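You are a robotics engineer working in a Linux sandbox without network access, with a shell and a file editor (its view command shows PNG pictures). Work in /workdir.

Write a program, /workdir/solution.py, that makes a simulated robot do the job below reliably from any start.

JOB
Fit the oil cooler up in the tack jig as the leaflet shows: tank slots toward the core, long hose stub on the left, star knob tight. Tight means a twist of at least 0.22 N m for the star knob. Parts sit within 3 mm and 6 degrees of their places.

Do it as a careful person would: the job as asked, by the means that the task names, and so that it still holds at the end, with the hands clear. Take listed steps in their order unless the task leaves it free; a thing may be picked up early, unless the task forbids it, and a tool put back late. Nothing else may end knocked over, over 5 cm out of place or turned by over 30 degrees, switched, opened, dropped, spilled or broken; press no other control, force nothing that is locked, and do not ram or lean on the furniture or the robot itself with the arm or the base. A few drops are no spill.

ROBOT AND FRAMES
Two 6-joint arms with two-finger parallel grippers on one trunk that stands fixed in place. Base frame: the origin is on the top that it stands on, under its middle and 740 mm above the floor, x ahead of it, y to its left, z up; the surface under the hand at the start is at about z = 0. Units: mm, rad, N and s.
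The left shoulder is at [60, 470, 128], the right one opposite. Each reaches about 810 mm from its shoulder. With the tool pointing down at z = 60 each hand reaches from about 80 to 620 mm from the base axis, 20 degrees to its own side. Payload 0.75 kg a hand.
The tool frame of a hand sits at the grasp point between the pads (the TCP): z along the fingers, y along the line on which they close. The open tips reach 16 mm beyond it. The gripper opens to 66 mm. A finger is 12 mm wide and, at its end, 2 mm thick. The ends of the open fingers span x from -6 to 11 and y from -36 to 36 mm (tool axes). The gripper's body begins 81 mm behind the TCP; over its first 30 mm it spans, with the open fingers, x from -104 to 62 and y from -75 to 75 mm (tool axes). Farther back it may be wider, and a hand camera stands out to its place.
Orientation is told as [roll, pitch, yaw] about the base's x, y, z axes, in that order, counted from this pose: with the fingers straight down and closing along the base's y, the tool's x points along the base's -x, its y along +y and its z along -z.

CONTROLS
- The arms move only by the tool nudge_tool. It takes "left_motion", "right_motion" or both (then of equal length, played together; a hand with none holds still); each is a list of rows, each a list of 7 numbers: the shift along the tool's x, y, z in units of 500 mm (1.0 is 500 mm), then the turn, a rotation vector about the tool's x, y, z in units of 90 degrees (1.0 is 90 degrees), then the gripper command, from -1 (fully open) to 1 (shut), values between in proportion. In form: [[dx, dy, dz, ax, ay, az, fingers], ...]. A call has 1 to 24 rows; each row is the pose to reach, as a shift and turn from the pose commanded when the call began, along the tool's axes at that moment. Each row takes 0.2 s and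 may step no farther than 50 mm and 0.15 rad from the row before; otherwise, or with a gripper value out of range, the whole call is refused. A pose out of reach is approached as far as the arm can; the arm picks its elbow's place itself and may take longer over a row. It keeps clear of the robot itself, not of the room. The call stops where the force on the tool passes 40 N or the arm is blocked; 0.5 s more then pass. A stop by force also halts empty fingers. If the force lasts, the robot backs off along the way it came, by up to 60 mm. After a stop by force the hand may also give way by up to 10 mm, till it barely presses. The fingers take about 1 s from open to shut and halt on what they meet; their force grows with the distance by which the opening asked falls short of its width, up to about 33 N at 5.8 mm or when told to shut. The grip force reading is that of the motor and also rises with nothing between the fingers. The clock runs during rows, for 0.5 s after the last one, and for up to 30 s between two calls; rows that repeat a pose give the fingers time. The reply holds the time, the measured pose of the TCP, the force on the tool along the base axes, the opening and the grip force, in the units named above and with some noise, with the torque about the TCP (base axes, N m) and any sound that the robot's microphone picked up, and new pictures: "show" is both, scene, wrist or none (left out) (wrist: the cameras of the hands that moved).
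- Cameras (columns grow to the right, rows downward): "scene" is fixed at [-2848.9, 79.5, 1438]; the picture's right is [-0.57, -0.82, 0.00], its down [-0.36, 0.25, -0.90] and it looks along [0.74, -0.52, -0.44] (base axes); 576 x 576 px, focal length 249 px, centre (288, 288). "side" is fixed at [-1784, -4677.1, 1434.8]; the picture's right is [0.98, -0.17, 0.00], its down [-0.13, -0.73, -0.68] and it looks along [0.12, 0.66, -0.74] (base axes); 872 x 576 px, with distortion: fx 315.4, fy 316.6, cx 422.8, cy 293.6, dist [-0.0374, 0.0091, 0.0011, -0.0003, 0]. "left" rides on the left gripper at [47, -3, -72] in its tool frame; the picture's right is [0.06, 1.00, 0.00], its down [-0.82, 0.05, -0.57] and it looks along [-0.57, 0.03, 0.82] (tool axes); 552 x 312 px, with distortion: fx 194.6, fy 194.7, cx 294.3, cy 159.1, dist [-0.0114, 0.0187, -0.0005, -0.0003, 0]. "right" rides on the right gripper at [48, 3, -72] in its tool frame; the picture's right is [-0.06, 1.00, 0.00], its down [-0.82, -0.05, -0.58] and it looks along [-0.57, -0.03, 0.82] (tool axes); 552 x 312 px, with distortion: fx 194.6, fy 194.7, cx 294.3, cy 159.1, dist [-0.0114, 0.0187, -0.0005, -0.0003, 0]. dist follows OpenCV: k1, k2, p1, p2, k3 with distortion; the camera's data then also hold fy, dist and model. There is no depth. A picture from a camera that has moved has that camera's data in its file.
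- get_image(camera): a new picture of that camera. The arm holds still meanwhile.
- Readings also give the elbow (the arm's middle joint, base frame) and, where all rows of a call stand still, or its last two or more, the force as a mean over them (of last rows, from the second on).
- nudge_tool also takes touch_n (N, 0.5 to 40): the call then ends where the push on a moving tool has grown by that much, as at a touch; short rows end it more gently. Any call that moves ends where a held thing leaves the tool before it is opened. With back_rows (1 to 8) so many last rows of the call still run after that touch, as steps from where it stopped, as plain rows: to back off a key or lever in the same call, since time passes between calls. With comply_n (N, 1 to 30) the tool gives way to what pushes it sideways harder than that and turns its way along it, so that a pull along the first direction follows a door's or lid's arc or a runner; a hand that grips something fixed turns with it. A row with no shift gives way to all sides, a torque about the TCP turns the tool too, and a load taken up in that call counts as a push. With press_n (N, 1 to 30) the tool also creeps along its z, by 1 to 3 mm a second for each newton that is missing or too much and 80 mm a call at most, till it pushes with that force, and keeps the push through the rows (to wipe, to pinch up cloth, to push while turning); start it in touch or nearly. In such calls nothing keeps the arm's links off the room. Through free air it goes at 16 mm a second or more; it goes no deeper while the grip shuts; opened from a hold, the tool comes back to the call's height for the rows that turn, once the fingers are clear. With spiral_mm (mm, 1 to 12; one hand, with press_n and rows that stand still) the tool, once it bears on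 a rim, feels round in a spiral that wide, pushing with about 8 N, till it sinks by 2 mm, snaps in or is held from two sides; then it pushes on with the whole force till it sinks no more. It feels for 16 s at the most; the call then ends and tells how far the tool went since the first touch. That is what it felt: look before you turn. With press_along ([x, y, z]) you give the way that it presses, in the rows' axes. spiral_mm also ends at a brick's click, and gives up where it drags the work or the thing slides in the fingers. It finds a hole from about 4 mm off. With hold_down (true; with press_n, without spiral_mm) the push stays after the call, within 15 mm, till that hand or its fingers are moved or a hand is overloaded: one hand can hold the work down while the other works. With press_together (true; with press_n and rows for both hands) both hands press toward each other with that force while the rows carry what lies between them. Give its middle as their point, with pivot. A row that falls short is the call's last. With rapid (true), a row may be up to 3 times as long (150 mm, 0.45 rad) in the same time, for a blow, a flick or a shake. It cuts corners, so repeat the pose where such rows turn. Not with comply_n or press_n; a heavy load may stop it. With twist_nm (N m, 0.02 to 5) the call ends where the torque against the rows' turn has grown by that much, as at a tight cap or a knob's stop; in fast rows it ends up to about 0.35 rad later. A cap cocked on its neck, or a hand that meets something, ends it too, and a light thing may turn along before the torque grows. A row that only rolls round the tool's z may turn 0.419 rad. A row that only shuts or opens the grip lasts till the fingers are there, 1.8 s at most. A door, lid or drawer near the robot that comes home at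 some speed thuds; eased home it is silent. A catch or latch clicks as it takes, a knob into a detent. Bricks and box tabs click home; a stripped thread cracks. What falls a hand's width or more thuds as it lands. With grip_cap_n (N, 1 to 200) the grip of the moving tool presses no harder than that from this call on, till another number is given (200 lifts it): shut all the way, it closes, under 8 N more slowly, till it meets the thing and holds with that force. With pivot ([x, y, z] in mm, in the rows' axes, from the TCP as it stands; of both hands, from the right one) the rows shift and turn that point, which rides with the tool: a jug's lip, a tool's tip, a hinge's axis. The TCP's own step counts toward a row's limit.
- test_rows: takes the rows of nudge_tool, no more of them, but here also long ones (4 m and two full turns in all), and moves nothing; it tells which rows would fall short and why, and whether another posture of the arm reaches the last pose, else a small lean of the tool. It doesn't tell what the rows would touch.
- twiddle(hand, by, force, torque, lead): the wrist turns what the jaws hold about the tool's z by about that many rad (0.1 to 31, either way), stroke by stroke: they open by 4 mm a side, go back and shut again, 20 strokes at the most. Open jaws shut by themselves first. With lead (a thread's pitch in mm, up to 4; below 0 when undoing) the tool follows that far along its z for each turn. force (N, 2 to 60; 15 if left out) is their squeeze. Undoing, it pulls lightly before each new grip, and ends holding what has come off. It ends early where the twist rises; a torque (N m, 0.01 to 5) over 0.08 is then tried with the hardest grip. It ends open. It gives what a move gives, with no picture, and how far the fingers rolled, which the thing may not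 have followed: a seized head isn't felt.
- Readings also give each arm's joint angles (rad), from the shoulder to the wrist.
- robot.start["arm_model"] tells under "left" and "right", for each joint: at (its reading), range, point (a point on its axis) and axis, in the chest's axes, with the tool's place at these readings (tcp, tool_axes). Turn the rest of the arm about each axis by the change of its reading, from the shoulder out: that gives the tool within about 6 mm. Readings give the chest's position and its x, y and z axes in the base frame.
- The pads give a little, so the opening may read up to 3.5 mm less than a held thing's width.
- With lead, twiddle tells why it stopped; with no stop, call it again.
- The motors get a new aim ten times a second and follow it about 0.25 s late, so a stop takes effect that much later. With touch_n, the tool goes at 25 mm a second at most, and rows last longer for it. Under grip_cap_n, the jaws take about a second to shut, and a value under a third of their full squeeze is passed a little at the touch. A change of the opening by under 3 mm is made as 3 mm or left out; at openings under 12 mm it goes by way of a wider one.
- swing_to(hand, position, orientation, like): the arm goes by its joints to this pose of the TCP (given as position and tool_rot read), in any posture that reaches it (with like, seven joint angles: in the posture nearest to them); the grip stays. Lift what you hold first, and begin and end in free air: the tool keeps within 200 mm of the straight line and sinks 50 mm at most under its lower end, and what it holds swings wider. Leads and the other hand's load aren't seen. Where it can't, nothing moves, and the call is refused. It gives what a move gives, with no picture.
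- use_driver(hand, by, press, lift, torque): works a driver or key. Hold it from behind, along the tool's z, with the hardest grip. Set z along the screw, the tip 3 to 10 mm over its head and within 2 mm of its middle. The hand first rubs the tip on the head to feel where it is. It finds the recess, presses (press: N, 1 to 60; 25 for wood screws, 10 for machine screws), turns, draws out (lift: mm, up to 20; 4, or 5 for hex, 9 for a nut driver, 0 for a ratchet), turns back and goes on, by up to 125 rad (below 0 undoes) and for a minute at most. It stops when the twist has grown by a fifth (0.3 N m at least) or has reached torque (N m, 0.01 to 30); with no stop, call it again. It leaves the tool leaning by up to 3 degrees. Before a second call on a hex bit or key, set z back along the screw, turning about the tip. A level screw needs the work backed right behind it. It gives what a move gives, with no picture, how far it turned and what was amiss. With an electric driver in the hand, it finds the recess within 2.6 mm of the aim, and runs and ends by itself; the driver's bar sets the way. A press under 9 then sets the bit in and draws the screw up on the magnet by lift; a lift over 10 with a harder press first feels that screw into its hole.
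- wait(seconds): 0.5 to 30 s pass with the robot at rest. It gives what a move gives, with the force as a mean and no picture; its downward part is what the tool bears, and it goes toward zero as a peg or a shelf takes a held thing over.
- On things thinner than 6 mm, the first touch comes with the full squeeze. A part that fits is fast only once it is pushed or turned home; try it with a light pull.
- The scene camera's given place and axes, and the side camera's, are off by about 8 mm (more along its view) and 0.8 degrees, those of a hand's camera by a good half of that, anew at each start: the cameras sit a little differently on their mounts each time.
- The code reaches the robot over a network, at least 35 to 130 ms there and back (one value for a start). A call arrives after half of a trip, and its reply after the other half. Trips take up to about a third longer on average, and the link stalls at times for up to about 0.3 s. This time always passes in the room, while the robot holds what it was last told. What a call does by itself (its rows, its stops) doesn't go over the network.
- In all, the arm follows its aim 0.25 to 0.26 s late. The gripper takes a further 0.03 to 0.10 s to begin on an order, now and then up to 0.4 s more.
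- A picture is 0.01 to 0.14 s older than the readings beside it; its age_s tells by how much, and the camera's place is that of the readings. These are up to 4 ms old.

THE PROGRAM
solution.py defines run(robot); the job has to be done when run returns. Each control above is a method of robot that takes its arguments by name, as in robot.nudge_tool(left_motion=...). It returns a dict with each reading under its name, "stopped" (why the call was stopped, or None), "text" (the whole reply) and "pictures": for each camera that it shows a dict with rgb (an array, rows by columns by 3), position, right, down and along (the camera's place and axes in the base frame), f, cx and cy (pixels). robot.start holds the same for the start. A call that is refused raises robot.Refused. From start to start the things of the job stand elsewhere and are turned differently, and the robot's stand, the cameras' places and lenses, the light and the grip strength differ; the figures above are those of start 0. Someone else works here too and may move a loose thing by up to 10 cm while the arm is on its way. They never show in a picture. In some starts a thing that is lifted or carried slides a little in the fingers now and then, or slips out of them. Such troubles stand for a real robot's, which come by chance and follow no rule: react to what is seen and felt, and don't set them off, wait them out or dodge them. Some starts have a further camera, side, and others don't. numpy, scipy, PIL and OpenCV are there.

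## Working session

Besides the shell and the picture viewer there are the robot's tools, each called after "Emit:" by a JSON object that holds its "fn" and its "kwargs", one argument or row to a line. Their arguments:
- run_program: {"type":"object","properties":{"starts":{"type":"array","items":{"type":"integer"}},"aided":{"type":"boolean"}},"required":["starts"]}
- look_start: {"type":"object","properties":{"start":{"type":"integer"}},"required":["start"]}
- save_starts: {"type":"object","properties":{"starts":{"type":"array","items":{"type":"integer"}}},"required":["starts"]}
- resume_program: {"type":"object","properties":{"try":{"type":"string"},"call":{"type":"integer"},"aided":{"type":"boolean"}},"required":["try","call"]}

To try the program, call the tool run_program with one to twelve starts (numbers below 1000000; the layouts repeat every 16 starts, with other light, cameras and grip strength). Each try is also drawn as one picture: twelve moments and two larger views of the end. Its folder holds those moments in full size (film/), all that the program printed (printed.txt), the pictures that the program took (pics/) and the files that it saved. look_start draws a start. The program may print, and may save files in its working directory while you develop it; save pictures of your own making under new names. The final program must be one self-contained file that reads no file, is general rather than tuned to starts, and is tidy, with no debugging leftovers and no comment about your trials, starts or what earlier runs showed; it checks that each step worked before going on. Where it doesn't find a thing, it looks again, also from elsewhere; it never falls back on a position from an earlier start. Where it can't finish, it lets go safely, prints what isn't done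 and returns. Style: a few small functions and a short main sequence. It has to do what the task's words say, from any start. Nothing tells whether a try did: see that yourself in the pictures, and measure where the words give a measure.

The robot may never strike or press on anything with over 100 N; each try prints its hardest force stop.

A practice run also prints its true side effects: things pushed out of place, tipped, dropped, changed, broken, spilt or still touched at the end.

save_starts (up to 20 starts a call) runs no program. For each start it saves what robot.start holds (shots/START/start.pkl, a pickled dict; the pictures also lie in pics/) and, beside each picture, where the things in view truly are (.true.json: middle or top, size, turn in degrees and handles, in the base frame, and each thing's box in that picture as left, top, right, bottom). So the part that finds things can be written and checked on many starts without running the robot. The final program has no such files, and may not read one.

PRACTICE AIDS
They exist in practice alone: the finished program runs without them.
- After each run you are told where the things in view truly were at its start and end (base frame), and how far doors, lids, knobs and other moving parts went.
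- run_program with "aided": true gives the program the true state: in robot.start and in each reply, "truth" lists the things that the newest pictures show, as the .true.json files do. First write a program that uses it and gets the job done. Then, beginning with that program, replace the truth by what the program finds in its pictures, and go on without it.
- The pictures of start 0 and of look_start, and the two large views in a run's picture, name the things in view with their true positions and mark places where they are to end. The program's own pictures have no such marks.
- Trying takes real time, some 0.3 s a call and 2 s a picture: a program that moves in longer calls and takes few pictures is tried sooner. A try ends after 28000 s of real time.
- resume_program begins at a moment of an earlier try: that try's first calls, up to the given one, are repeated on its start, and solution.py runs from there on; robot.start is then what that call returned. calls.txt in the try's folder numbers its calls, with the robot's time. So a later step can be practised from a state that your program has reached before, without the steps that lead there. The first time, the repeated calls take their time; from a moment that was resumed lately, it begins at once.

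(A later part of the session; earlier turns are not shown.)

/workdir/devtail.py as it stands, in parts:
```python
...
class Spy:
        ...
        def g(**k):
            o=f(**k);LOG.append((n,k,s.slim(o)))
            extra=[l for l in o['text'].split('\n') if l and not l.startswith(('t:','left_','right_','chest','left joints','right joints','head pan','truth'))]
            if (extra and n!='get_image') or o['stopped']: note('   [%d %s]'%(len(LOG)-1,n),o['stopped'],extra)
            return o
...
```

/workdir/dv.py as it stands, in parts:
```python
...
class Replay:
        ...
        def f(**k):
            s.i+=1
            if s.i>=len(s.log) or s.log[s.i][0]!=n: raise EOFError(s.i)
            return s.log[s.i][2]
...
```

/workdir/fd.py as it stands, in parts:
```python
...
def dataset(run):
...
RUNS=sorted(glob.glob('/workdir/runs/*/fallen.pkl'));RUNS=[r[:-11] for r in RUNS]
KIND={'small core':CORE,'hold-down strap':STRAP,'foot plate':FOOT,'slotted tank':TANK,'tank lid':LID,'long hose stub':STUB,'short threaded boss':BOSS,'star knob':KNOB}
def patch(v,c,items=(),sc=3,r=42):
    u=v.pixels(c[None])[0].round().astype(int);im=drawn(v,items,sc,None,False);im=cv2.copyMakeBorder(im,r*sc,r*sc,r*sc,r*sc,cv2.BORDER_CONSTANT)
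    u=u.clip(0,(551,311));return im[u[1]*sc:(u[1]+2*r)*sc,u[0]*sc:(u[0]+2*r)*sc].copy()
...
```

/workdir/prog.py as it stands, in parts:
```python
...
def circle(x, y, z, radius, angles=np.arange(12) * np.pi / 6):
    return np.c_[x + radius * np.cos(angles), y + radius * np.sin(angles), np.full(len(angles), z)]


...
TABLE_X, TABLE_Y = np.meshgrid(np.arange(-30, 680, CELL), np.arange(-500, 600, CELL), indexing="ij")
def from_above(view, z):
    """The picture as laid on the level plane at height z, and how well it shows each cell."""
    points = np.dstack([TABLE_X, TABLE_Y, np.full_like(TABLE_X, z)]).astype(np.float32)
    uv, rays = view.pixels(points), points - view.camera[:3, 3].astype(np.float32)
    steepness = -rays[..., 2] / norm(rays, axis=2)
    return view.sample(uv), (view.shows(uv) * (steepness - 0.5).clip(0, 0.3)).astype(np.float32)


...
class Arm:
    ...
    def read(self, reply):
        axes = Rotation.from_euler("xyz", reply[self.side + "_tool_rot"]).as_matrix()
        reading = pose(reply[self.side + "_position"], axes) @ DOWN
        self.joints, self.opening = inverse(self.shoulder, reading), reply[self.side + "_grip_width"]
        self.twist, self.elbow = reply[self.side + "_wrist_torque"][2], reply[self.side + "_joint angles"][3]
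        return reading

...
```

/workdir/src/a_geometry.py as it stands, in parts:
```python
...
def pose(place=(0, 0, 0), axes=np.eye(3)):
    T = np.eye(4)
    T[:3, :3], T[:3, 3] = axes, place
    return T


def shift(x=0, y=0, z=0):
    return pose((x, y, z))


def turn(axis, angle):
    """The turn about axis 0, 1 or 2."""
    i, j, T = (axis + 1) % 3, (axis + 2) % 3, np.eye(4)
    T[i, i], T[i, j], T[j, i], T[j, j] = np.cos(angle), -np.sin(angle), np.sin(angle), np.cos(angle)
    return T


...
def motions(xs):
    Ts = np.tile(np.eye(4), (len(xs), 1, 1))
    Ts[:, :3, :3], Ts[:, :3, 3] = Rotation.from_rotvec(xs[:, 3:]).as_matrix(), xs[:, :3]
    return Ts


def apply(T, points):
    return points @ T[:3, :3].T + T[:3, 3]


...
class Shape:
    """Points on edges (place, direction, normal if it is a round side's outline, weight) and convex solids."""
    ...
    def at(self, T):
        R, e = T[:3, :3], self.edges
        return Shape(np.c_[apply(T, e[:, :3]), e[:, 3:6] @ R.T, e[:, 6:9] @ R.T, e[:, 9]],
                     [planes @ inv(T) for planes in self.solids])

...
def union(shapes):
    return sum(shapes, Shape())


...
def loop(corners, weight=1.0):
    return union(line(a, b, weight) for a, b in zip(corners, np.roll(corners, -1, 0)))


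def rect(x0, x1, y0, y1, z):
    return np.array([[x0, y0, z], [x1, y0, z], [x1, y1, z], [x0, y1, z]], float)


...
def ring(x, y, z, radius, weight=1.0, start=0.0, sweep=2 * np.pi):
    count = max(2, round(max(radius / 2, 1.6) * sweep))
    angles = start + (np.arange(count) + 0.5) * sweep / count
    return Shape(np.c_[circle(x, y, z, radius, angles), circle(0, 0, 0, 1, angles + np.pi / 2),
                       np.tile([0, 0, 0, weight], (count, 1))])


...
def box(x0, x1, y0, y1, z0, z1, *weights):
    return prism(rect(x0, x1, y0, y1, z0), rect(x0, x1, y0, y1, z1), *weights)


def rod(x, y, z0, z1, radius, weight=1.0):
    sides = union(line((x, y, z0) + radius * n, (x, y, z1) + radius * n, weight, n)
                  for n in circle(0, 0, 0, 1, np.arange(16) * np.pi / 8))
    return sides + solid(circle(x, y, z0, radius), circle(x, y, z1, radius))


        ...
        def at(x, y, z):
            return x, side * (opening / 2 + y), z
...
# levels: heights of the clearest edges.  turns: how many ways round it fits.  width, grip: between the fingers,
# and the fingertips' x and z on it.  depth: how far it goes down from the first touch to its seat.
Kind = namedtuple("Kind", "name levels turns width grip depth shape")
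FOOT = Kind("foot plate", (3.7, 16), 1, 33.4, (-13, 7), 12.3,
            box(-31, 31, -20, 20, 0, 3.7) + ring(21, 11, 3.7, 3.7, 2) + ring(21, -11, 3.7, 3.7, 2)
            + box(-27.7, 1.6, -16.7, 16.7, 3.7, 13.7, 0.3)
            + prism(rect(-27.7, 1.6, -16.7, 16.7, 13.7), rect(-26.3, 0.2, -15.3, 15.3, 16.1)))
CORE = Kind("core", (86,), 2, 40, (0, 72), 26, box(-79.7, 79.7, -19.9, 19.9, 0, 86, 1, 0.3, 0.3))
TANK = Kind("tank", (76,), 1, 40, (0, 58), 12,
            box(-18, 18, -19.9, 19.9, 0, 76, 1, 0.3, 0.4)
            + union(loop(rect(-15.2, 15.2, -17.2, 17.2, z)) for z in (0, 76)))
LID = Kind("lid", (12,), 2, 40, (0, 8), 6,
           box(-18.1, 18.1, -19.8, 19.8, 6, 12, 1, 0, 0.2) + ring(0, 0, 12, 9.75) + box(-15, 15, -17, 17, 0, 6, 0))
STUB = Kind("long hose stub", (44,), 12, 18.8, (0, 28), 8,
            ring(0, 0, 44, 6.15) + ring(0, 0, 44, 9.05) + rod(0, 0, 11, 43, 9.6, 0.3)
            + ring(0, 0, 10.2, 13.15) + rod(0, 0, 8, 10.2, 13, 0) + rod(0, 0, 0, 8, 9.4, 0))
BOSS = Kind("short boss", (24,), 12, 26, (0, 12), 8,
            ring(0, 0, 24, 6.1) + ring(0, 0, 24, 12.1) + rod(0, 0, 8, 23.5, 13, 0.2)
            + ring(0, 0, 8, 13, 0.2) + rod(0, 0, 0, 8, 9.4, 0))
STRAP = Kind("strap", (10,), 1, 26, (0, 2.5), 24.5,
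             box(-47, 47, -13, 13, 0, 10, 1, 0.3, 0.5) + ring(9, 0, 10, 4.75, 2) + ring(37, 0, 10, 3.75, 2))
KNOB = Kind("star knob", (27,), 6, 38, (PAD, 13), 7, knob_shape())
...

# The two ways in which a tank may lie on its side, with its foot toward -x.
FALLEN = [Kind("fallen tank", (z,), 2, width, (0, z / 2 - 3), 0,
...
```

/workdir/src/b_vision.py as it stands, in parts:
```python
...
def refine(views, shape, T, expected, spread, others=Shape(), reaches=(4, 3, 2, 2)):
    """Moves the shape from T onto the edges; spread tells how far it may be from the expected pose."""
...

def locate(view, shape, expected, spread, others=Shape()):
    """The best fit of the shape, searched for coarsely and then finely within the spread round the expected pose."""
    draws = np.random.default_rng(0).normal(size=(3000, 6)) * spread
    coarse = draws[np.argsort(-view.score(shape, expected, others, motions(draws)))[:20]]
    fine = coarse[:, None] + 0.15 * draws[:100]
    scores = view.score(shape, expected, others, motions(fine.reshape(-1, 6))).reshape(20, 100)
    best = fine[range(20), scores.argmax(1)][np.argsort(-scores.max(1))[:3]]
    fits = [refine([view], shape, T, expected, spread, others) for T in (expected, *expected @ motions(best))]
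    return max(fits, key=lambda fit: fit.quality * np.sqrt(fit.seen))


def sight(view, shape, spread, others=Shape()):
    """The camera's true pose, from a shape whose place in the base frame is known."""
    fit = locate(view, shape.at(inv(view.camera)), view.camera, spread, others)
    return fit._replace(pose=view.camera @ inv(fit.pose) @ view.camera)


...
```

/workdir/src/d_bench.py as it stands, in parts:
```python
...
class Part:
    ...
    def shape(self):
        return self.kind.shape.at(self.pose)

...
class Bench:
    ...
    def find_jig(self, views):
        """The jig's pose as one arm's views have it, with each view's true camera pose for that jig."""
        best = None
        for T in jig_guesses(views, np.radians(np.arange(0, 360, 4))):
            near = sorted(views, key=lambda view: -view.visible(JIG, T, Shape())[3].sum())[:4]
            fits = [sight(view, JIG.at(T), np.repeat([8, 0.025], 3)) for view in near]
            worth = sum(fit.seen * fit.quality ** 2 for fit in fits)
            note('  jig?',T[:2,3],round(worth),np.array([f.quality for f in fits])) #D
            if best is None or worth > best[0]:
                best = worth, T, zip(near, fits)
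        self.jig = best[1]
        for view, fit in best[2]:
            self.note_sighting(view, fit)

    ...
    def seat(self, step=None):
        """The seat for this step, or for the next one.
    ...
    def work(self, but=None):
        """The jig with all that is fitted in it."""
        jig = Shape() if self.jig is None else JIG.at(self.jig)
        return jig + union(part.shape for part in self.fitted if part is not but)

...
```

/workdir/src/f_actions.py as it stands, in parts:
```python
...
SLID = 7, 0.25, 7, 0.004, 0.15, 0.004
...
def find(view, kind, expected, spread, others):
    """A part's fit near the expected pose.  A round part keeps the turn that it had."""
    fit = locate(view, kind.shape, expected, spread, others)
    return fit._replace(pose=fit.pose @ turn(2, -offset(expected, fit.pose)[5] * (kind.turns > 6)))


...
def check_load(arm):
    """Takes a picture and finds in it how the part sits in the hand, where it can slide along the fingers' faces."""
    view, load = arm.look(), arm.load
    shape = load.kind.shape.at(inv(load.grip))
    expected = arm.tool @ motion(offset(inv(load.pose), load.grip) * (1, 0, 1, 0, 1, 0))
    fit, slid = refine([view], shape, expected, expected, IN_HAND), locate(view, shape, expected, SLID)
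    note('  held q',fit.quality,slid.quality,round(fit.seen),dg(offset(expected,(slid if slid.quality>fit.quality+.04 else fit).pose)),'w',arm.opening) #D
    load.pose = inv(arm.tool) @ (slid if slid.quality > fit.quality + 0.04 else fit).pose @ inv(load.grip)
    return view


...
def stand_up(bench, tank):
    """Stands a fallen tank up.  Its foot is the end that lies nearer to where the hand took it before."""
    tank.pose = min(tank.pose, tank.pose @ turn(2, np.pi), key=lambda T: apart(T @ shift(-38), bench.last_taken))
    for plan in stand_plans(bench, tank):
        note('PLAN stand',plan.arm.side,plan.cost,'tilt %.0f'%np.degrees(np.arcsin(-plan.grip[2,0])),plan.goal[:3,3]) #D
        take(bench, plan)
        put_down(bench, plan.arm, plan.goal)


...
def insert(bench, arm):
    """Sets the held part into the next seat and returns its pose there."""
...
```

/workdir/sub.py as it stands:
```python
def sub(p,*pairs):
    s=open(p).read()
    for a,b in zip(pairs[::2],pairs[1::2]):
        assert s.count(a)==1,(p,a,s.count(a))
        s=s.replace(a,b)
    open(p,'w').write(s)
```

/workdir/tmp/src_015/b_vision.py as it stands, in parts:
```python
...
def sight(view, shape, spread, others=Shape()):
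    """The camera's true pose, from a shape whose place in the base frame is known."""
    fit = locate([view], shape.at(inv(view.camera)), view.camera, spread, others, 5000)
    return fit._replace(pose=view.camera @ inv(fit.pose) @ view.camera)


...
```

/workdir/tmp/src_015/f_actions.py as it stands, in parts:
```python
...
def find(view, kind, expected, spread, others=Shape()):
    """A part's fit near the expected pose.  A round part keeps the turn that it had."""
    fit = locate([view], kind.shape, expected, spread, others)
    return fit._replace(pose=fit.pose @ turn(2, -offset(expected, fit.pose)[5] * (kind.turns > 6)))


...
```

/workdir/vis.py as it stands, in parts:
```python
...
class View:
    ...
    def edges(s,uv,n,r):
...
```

View /workdir/tmp/m.png

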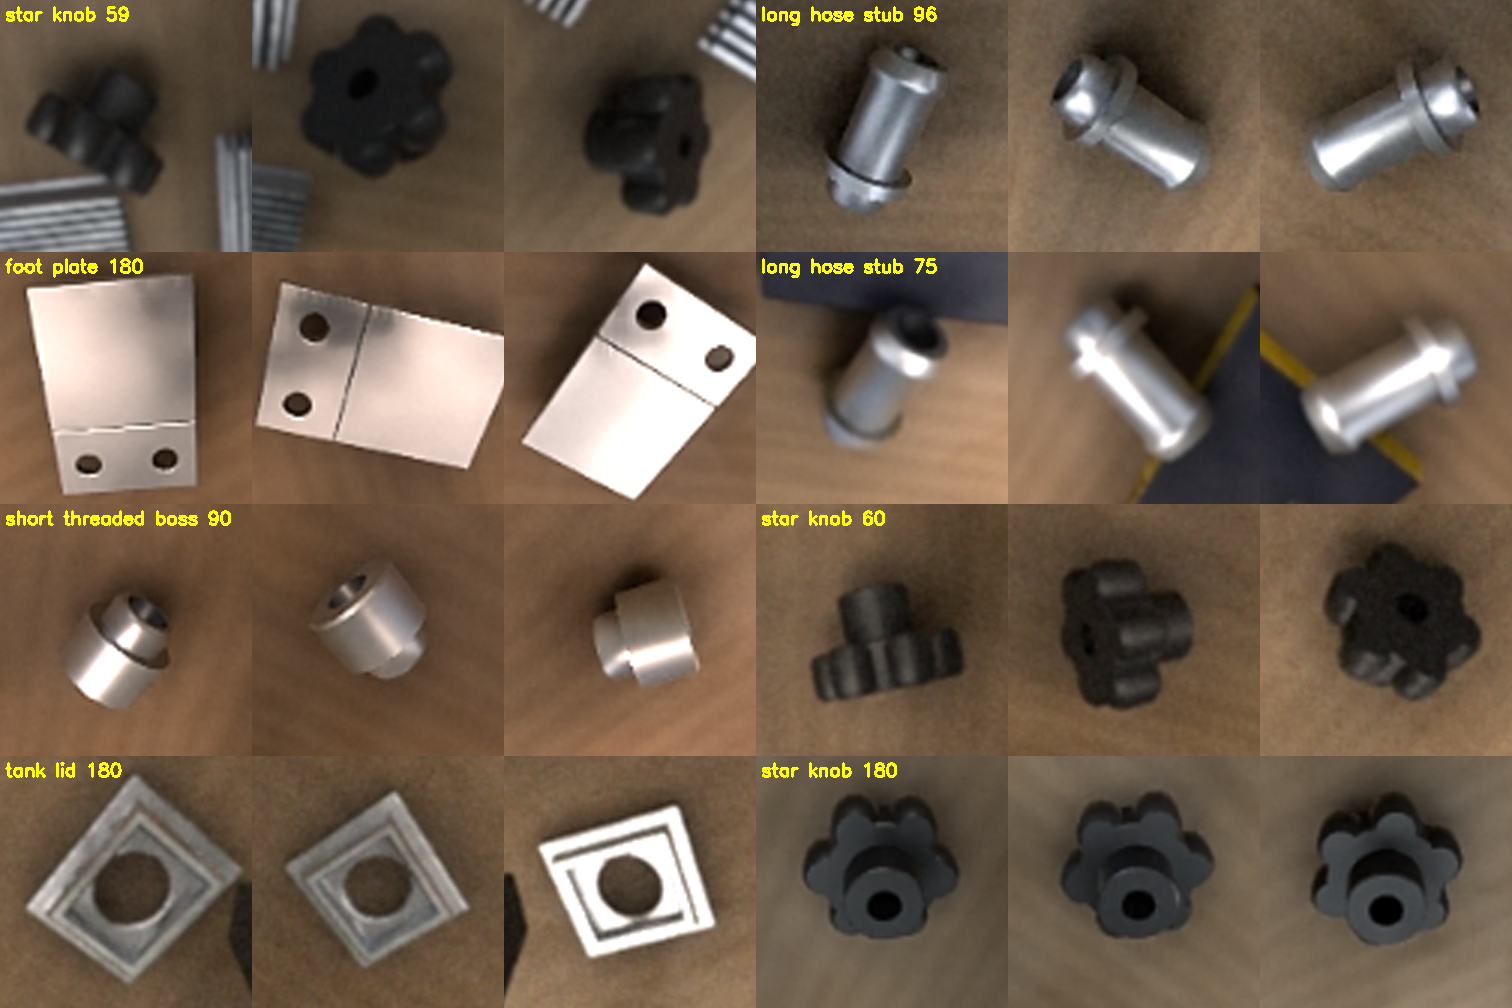

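```bash
cd /workdir && export OMP_NUM_THREADS=1 OPENBLAS_NUM_THREADS=1 && cat > t20.py <<'EOF'
from fd import *
def cover(views):
    total, count = 0, 0.1
    for view in views:
        image, weight = from_above(view, 10)
        warmth = (image[..., 0] - image[..., 2]) / (image[..., 0] + image[..., 2] + 10)
        change = abs(warmth / np.median(warmth[weight > 0]) - 1) if weight.any() else 0
        total, count = total + weight * np.clip(3 * change - 0.6, 0, 1), count + weight
    return total / count
ims=[]
for run in RUNS:
    b,sv,cl=dataset(run);c=cover(sv);g=cv2.GaussianBlur(c,(0,0),5)
    peaks=np.argwhere((g==cv2.dilate(g,np.ones((15,15))))&(g>.25));P=np.c_[TABLE_X[tuple(peaks.T)],TABLE_Y[tuple(peaks.T)]]
    im=cv2.cvtColor((c*255).astype(np.uint8),cv2.COLOR_GRAY2BGR)
    for i,j in peaks: cv2.circle(im,(int(j),int(i)),2,(0,0,255),-1)
    ims.append(im[::-1,::-1]);out=[]
    for t,_ in cl:
        k=norm(P-t['c'][:2],axis=1).argmin();out.append('%s%d %.0f %.2f'%(t['name'][-4:],t['tilt'],norm(P[k]-t['c'][:2]),g[tuple(peaks[k])]))
    print(run[-11:],len(P),out)
cv2.imwrite('tmp/m.png',np.vstack([np.hstack(ims[:3]),np.hstack(ims[3:6])]))
EOF
python3 t20.py
```

```text
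035_start13 32 ['core0 21 0.89', ' lid0 4 0.70', 'late0 4 0.93', 'tank90 6 0.94', ' lid0 3 0.74', 'knob59 6 0.72', 'trap0 14 0.87', 'late0 2 0.89', 'tank90 13 0.87', 'stub96 2 0.68', 'boss0 35 0.93']
/035_start4 40 ['core0 8 0.87', 'trap0 6 0.81', 'late0 2 0.91', 'tank0 13 0.39', ' lid0 6 0.68', 'late180 4 0.89', 'tank90 9 0.88', ' lid0 6 0.60', 'knob59 1 0.51', 'stub75 51 0.95', 'boss90 4 0.53']
036_start21 39 ['core0 24 0.91', 'trap0 18 0.88', 'late180 2 0.94', 'tank0 21 0.57', 'late180 2 0.91', 'tank0 21 0.67', 'stub96 6 0.64', 'boss0 1 0.51', 'knob60 3 0.59', ' lid0 3 0.73', ' lid180 3 0.77']
036_start24 37 ['core0 30 0.94', 'trap0 18 0.85', 'late180 16 0.81', 'tank0 4 0.67', ' lid0 3 0.76', 'late0 2 0.93', 'tank0 5 0.64', ' lid180 3 0.81', 'stub96 1 0.62', 'boss0 4 0.55', 'knob60 2 0.67']
036_start44 34 ['core0 9 0.90', 'trap0 8 0.89', 'late180 4 0.92', 'late0 3 0.89', 'tank0 3 0.82', ' lid180 34 0.89', 'knob180 2 0.79', 'tank0 7 0.75', ' lid180 2 0.81', 'boss91 3 0.54']
036_start46 38 ['core0 27 0.83', 'trap0 14 0.87', 'late0 0 0.92', 'tank0 6 0.68', 'late0 5 0.93', 'tank0 4 0.66', ' lid0 2 0.81', 'stub0 2 0.68', 'boss91 5 0.65', 'knob59 62 0.91', ' lid180 2 0.75']
```

View /workdir/tmp/m.png

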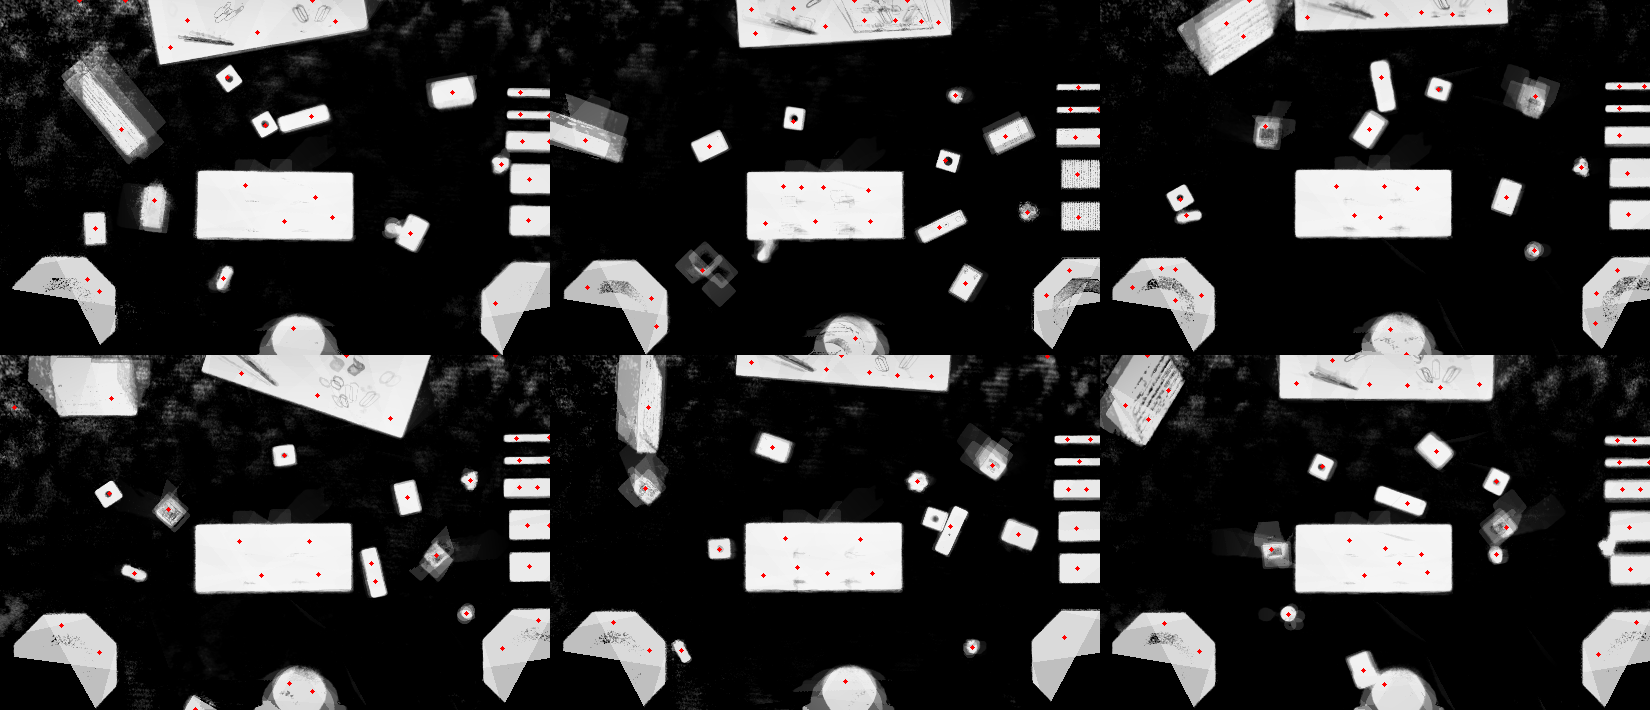

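```bash
cd /workdir && export OMP_NUM_THREADS=1 OPENBLAS_NUM_THREADS=1 && cat > tmp/ed.py <<'EOF'
import sys;sys.path.insert(0,'/workdir')
from sub import sub
s=open('src/a_geometry.py').read()
a=s.index('# The two ways in which a tank')
s=s[:a].rstrip('\n')+'''


def fallen(kind, shape, angle, spin, width, grip):
    """The kind as it rests after a fall: spun about its axis, then tipped toward x; the angles are in degrees."""
    rest = turn(1, np.radians(angle)) @ turn(2, np.radians(spin)) @ shift(z=-kind.levels[-1] / 2)
    heights = apply(rest, shape.edges[:, :3])[:, 2]
    return Kind(kind.name, (np.ptp(heights),), kind.turns if angle == 180 else 1, width, grip, 0,
                shape.at(shift(z=-heights.min()) @ rest), np.radians(angle))


def fallen_kinds():
    """For each kind's name, the ways in which it may rest after a fall, with the edges that show then."""
    foot = FOOT.shape + loop(rect(-31, 31, -20, 20, 0)) + ring(21, 11, 0, 3.7, 2) + ring(21, -11, 0, 3.7, 2)
    lid = box(-18.1, 18.1, -19.8, 19.8, 6, 12, 0.3, 0, 1) + ring(0, 0, 6, 9.75, 0.5)
    lid += loop(rect(-14.5, 14.5, -16.5, 16.5, 0), 0.7) + loop(rect(-11.5, 11.5, -13.5, 13.5, 0), 0.7)
    spigot = ring(0, 0, 0, 6.1) + ring(0, 0, 0, 8.3) + rod(0, 0, 2, 8, 9.4) + ring(0, 0, 8, 13)
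    stub, boss = STUB.shape + spigot + rod(0, 0, 11, 43, 9.6, 0.7), BOSS.shape + spigot + rod(0, 0, 8, 23.5, 13, 0.8)
    knob = KNOB.shape + ring(0, 0, 0, 9.7) + ring(0, 0, 0, 4.2) + rod(0, 0, 0, 15, 10)
    knob += union(rod(x, y, 16, 26, 5.8, 0.5) for x, y, _ in circle(0, 0, 0, 15)[::2])
    return {FOOT.name: [fallen(FOOT, foot, 180, 0, 40, (14, 6))],
            CORE.name: [fallen(CORE, CORE.shape + loop(rect(-79.7, 79.7, -19.9, 19.9, 0)), 90, 90, 159, (0, 20))],
            TANK.name: [fallen(TANK, TANK.shape, 90, 0, 40, (14, 15)), fallen(TANK, TANK.shape, 90, 90, 36, (14, 17))],
            LID.name: [fallen(LID, lid, 180, 0, 40, (6, 1.5))],
            STUB.name: [fallen(STUB, stub, 96, 0, 19, (5, 6)), fallen(STUB, stub, 180, 0, 19, (0, 16))],
            BOSS.name: [fallen(BOSS, boss, 90, 0, 26, (1, 7)), fallen(BOSS, boss, 180, 0, 26, (0, 4))],
            STRAP.name: [],
            KNOB.name: [fallen(KNOB, knob, 59, 90, 41, (3, 12)), fallen(KNOB, knob, 90, 90, 41, (3, 12)),
                        fallen(KNOB, knob, 180, 0, 38, (0, 2))]}


FALLEN = fallen_kinds()
'''
s=s.replace('''Kind = namedtuple("Kind", "name levels turns width grip depth shape")''','''Kind = namedtuple("Kind", "name levels turns width grip depth shape tipped", defaults=[0])''')
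s=s.replace('''how far it goes down from the first touch to its seat.
''','''how far it goes down from the first touch to its seat.
# tipped: how far it is from upright.
''')
open('src/a_geometry.py','w').write(s)
sub('src/b_vision.py','''def locate(view, shape, expected, spread, others=Shape()):
    """The best fit of the shape, searched for coarsely and then finely within the spread round the expected pose."""
    draws = np.random.default_rng(0).normal(size=(3000, 6)) * spread
    coarse = draws[np.argsort(-view.score(shape, expected, others, motions(draws)))[:20]]
    fine = coarse[:, None] + 0.15 * draws[:100]
    scores = view.score(shape, expected, others, motions(fine.reshape(-1, 6))).reshape(20, 100)
    best = fine[range(20), scores.argmax(1)][np.argsort(-scores.max(1))[:3]]
    fits = [refine([view], shape, T, expected, spread, others) for T in (expected, *expected @ motions(best))]
    return max(fits, key=lambda fit: fit.quality * np.sqrt(fit.seen))
''','''def merit(fit):
    return fit.quality ** 2 * fit.seen


def locate(views, shape, expected, spread, others=Shape()):
    """The best fit of the shape, searched for coarsely and then finely within the spread round the expected pose."""
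    def score(changes):
        return sum(view.score(shape, expected, others, motions(changes.reshape(-1, 6))) for view in views)

    draws = np.random.default_rng(0).normal(size=(3000, 6)) * spread
    fine = draws[np.argsort(-score(draws))[:20], None] + 0.15 * draws[:100]
    scores = score(fine).reshape(20, 100)
    best = fine[range(20), scores.argmax(1)][np.argsort(-scores.max(1))[:3]]
    fits = [refine(views, shape, T, expected, spread, others) for T in (expected, *expected @ motions(best))]
    return max(fits, key=merit)
''','fit = locate(view, shape.at(inv','fit = locate([view], shape.at(inv')
sub('src/f_actions.py','fit = locate(view, kind.shape','fit = locate([view], kind.shape','locate(view, shape, expected, SLID)','locate([view], shape, expected, SLID)')
sub('src/d_bench.py','sum(fit.seen * fit.quality ** 2 for fit in fits)','sum(map(merit, fits))')
EOF
python3 tmp/ed.py; python3 build.py; cat > t21.py <<'EOF'
from fd import *
def identify(views,kind,place,others):
    out=[]
    for form in [kind]+FALLEN[kind.name]:
        fit=max((locate(views,form.shape,place@turn(2,yaw),(5,5,1.5,.06,.06,.25),others) for yaw in np.arange(0,2*np.pi/form.turns-.01,np.pi/4)),key=merit)
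        fits=[refine([v],form.shape,fit.pose,fit.pose,(1.2,1.2,1.2,.01,.01,.01),others,(3,2,2)) for v in views]
        out.append((sum(map(merit,fits)),form,fit,fits))
    return out
rng=np.random.default_rng(0);rows=[]
for run in RUNS:
    b,sv,cl=dataset(run)
    for t,vs in cl:
        kind=KIND[t['name']]
        if kind.name.split()[-1] not in sys.argv[1:] or not vs: continue
        t0=time.time();out=identify(vs,kind,shift(*t['c'][:2]+rng.normal(size=2)*3),b.work())
        best=max(out,key=lambda o:o[0])
        print(run[-7:],kind.name[-4:],t['tilt'],'OK ' if abs(np.degrees(best[1].tipped)-t['tilt'])<25 else 'BAD','%.0fs'%(time.time()-t0),' | '.join('%.0f: %.0f (%.0f) q%.2f'%(np.degrees(f.tipped),m,merit(fit),np.mean([x.quality for x in fs])) for m,f,fit,fs in out),'err',(best[2].pose[:3,3]-t['c']*(1,1,0)).round(),'tilt %.0f'%np.degrees(np.arccos(best[2].pose[2,2])))
        rows.append(np.hstack([patch(v,t['c'],[(best[1].shape,f.pose,b.work())]) for v,f in zip(vs,best[3])]))
rows=rows[:10];rows+=[rows[0]*0]*(len(rows)%2);cv2.imwrite('tmp/m.png',np.vstack([np.hstack(rows[i:i+2]) for i in range(0,len(rows),2)]))
EOF
python3 t21.py knob boss stub lid plate tank
```

```text
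start13 lid 0 OK  4s 0: 187 (153) q0.74 | 180: 123 (94) q0.48 err [-0. -1. -2.] tilt 1
start13 late 0 OK  8s 0: 275 (227) q0.66 | 180: 110 (77) q0.42 err [-2. -1. -1.] tilt 0
start13 tank 90 OK  11s 0: 19 (12) q0.17 | 90: 105 (80) q0.54 | 90: 65 (48) q0.43 err [-3.  2.  1.] tilt 1
start13 lid 0 OK  3s 0: 213 (168) q0.80 | 180: 129 (110) q0.49 err [-1. -0. -1.] tilt 0
start13 knob 59 OK  9s 0: 6 (5) q0.14 | 59: 34 (28) q0.30 | 90: 17 (15) q0.22 | 180: 8 (7) q0.14 err [-5.  2. -2.] tilt 2
start13 late 0 OK  8s 0: 442 (370) q0.84 | 180: 99 (78) q0.41 err [-2. -0. -0.] tilt 1
start13 tank 90 OK  11s 0: 24 (20) q0.22 | 90: 154 (136) q0.67 | 90: 71 (63) q0.44 err [-1.  1. -1.] tilt 0
start13 stub 96 OK  4s 0: 12 (10) q0.21 | 96: 62 (62) q0.41 | 180: 15 (15) q0.19 err [-1.  1.  1.] tilt 0
start13 boss 0 OK  4s 0: 39 (32) q0.45 | 90: 11 (12) q0.19 | 180: 21 (18) q0.25 err [-2. -2. -0.] tilt 2
_start4 late 0 OK  7s 0: 267 (244) q0.66 | 180: 156 (114) q0.51 err [-0.  0.  1.] tilt 1
_start4 tank 0 OK  11s 0: 202 (171) q0.63 | 90: 21 (12) q0.16 | 90: 25 (13) q0.17 err [-0.  0.  0.] tilt 0
_start4 lid 0 OK  3s 0: 134 (127) q0.62 | 180: 97 (87) q0.42 err [-0.  1.  1.] tilt 0
_start4 late 180 OK  7s 0: 64 (37) q0.28 | 180: 286 (159) q0.71 err [-1. -2. -0.] tilt 2
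_start4 tank 90 OK  11s 0: 32 (20) q0.23 | 90: 124 (68) q0.60 | 90: 63 (54) q0.42 err [-4. -2.  3.] tilt 1
_start4 lid 0 OK  3s 0: 192 (127) q0.75 | 180: 131 (93) q0.49 err [-2. -2.  2.] tilt 1
_start4 knob 59 OK  9s 0: 10 (9) q0.17 | 59: 100 (59) q0.53 | 90: 26 (25) q0.27 | 180: 13 (12) q0.17 err [-4. -1.  1.] tilt 0
_start4 stub 75 OK  4s 0: 9 (8) q0.18 | 96: 20 (18) q0.24 | 180: 11 (11) q0.16 err [ 2. -1.  2.] tilt 5
_start4 boss 90 OK  4s 0: 12 (9) q0.24 | 90: 82 (64) q0.54 | 180: 16 (14) q0.22 err [-2. -2.  3.] tilt 1
start21 late 180 OK  8s 0: 45 (35) q0.26 | 180: 184 (158) q0.57 err [-0.  1.  3.] tilt 1
start21 tank 0 OK  11s 0: 151 (139) q0.55 | 90: 26 (16) q0.20 | 90: 14 (10) q0.16 err [-1.  1.  2.] tilt 0
start21 late 180 OK  8s 0: 43 (32) q0.26 | 180: 268 (157) q0.68 err [-1. -2.  2.] tilt 0
start21 tank 0 OK  12s 0: 243 (119) q0.68 | 90: 30 (23) q0.25 | 90: 29 (19) q0.25 err [-0. -0.  2.] tilt 1
start21 stub 96 OK  5s 0: 8 (7) q0.17 | 96: 24 (22) q0.26 | 180: 12 (11) q0.17 err [-1.  0.  1.] tilt 1
start21 boss 0 OK  4s 0: 67 (59) q0.58 | 90: 13 (11) q0.21 | 180: 23 (12) q0.22 err [-1. -1.  2.] tilt 1
start21 knob 60 OK  9s 0: 13 (10) q0.20 | 59: 67 (53) q0.42 | 90: 17 (15) q0.22 | 180: 16 (15) q0.19 err [-1. -1.  2.] tilt 1
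start21 lid 0 OK  3s 0: 103 (92) q0.55 | 180: 93 (77) q0.41 err [-2.  2.  1.] tilt 1
start21 lid 180 OK  3s 0: 145 (135) q0.65 | 180: 182 (160) q0.58 err [ 1. -0.  3.] tilt 1
start24 late 180 OK  7s 0: 46 (45) q0.27 | 180: 245 (221) q0.64 err [1. 2. 0.] tilt 0
start24 tank 0 OK  10s 0: 283 (244) q0.74 | 90: 40 (26) q0.24 | 90: 25 (19) q0.24 err [-1.  0.  1.] tilt 0
start24 lid 0 OK  3s 0: 176 (156) q0.71 | 180: 124 (110) q0.47 err [-1.  0.  1.] tilt 0
start24 late 0 OK  7s 0: 335 (146) q0.73 | 180: 163 (106) q0.52 err [-3. -1.  3.] tilt 1
start24 tank 0 OK  10s 0: 231 (111) q0.67 | 90: 34 (20) q0.21 | 90: 33 (19) q0.21 err [-4. -1.  1.] tilt 1
start24 lid 180 BAD 3s 0: 160 (151) q0.71 | 180: 158 (150) q0.57 err [-0.  0. -4.] tilt 0
start24 stub 96 OK  4s 0: 10 (11) q0.19 | 96: 55 (47) q0.40 | 180: 14 (13) q0.18 err [-1.  1.  0.] tilt 0
start24 boss 0 OK  4s 0: 63 (42) q0.57 | 90: 11 (11) q0.19 | 180: 19 (14) q0.21 err [-3. -2.  2.] tilt 3
start24 knob 60 OK  9s 0: 9 (9) q0.16 | 59: 63 (49) q0.40 | 90: 14 (10) q0.19 | 180: 16 (15) q0.19 err [-3. -0.  3.] tilt 0
start44 late 180 OK  7s 0: 51 (42) q0.27 | 180: 244 (136) q0.66 err [-0.  1.  1.] tilt 1
start44 late 0 OK  7s 0: 422 (363) q0.82 | 180: 139 (91) q0.47 err [-3.  0.  0.] tilt 0
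start44 tank 0 OK  9s 0: 310 (181) q0.78 | 90: 36 (22) q0.23 | 90: 34 (19) q0.23 err [-2.  1.  0.] tilt 0
start44 lid 180 BAD 3s 0: 183 (140) q0.73 | 180: 177 (137) q0.57 err [-1.  0. -6.] tilt 1
start44 knob 180 OK  8s 0: 36 (30) q0.34 | 59: 14 (12) q0.19 | 90: 14 (13) q0.19 | 180: 79 (66) q0.42 err [-1.  0. -0.] tilt 0
start44 tank 0 OK  10s 0: 284 (146) q0.73 | 90: 42 (30) q0.27 | 90: 43 (29) q0.27 err [-2.  0.  1.] tilt 0
start44 lid 180 OK  3s 0: 149 (98) q0.66 | 180: 155 (132) q0.54 err [-1.  1.  1.] tilt 1
start44 boss 91 OK  4s 0: 9 (9) q0.21 | 90: 59 (50) q0.44 | 180: 18 (17) q0.23 err [ 1. -1. -1.] tilt 1
start46 tank 0 OK  10s 0: 213 (195) q0.64 | 90: 29 (15) q0.22 | 90: 10 (7) q0.14 err [-1.  1.  1.] tilt 0
start46 late 0 OK  7s 0: 153 (81) q0.50 | 180: 74 (47) q0.36 err [ 1.  1. -1.] tilt 1
start46 tank 0 OK  11s 0: 117 (53) q0.49 | 90: 44 (22) q0.28 | 90: 43 (26) q0.29 err [ 2.  1. -0.] tilt 1
start46 lid 0 OK  3s 0: 119 (57) q0.59 | 180: 91 (42) q0.41 err [ 2.  0. -0.] tilt 2
start46 stub 0 OK  5s 0: 82 (71) q0.55 | 96: 14 (14) q0.19 | 180: 30 (29) q0.26 err [-1.  2.  1.] tilt 1
start46 boss 91 OK  5s 0: 10 (8) q0.22 | 90: 23 (19) q0.29 | 180: 17 (17) q0.22 err [3. 1. 0.] tilt 2
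start46 knob 59 OK  11s 0: 9 (8) q0.17 | 59: 32 (26) q0.29 | 90: 12 (11) q0.18 | 180: 10 (9) q0.15 err [ 6. -1. -0.] tilt 1
start46 lid 180 OK  4s 0: 130 (97) q0.61 | 180: 174 (126) q0.57 err [-1.  1.  1.] tilt 1
```

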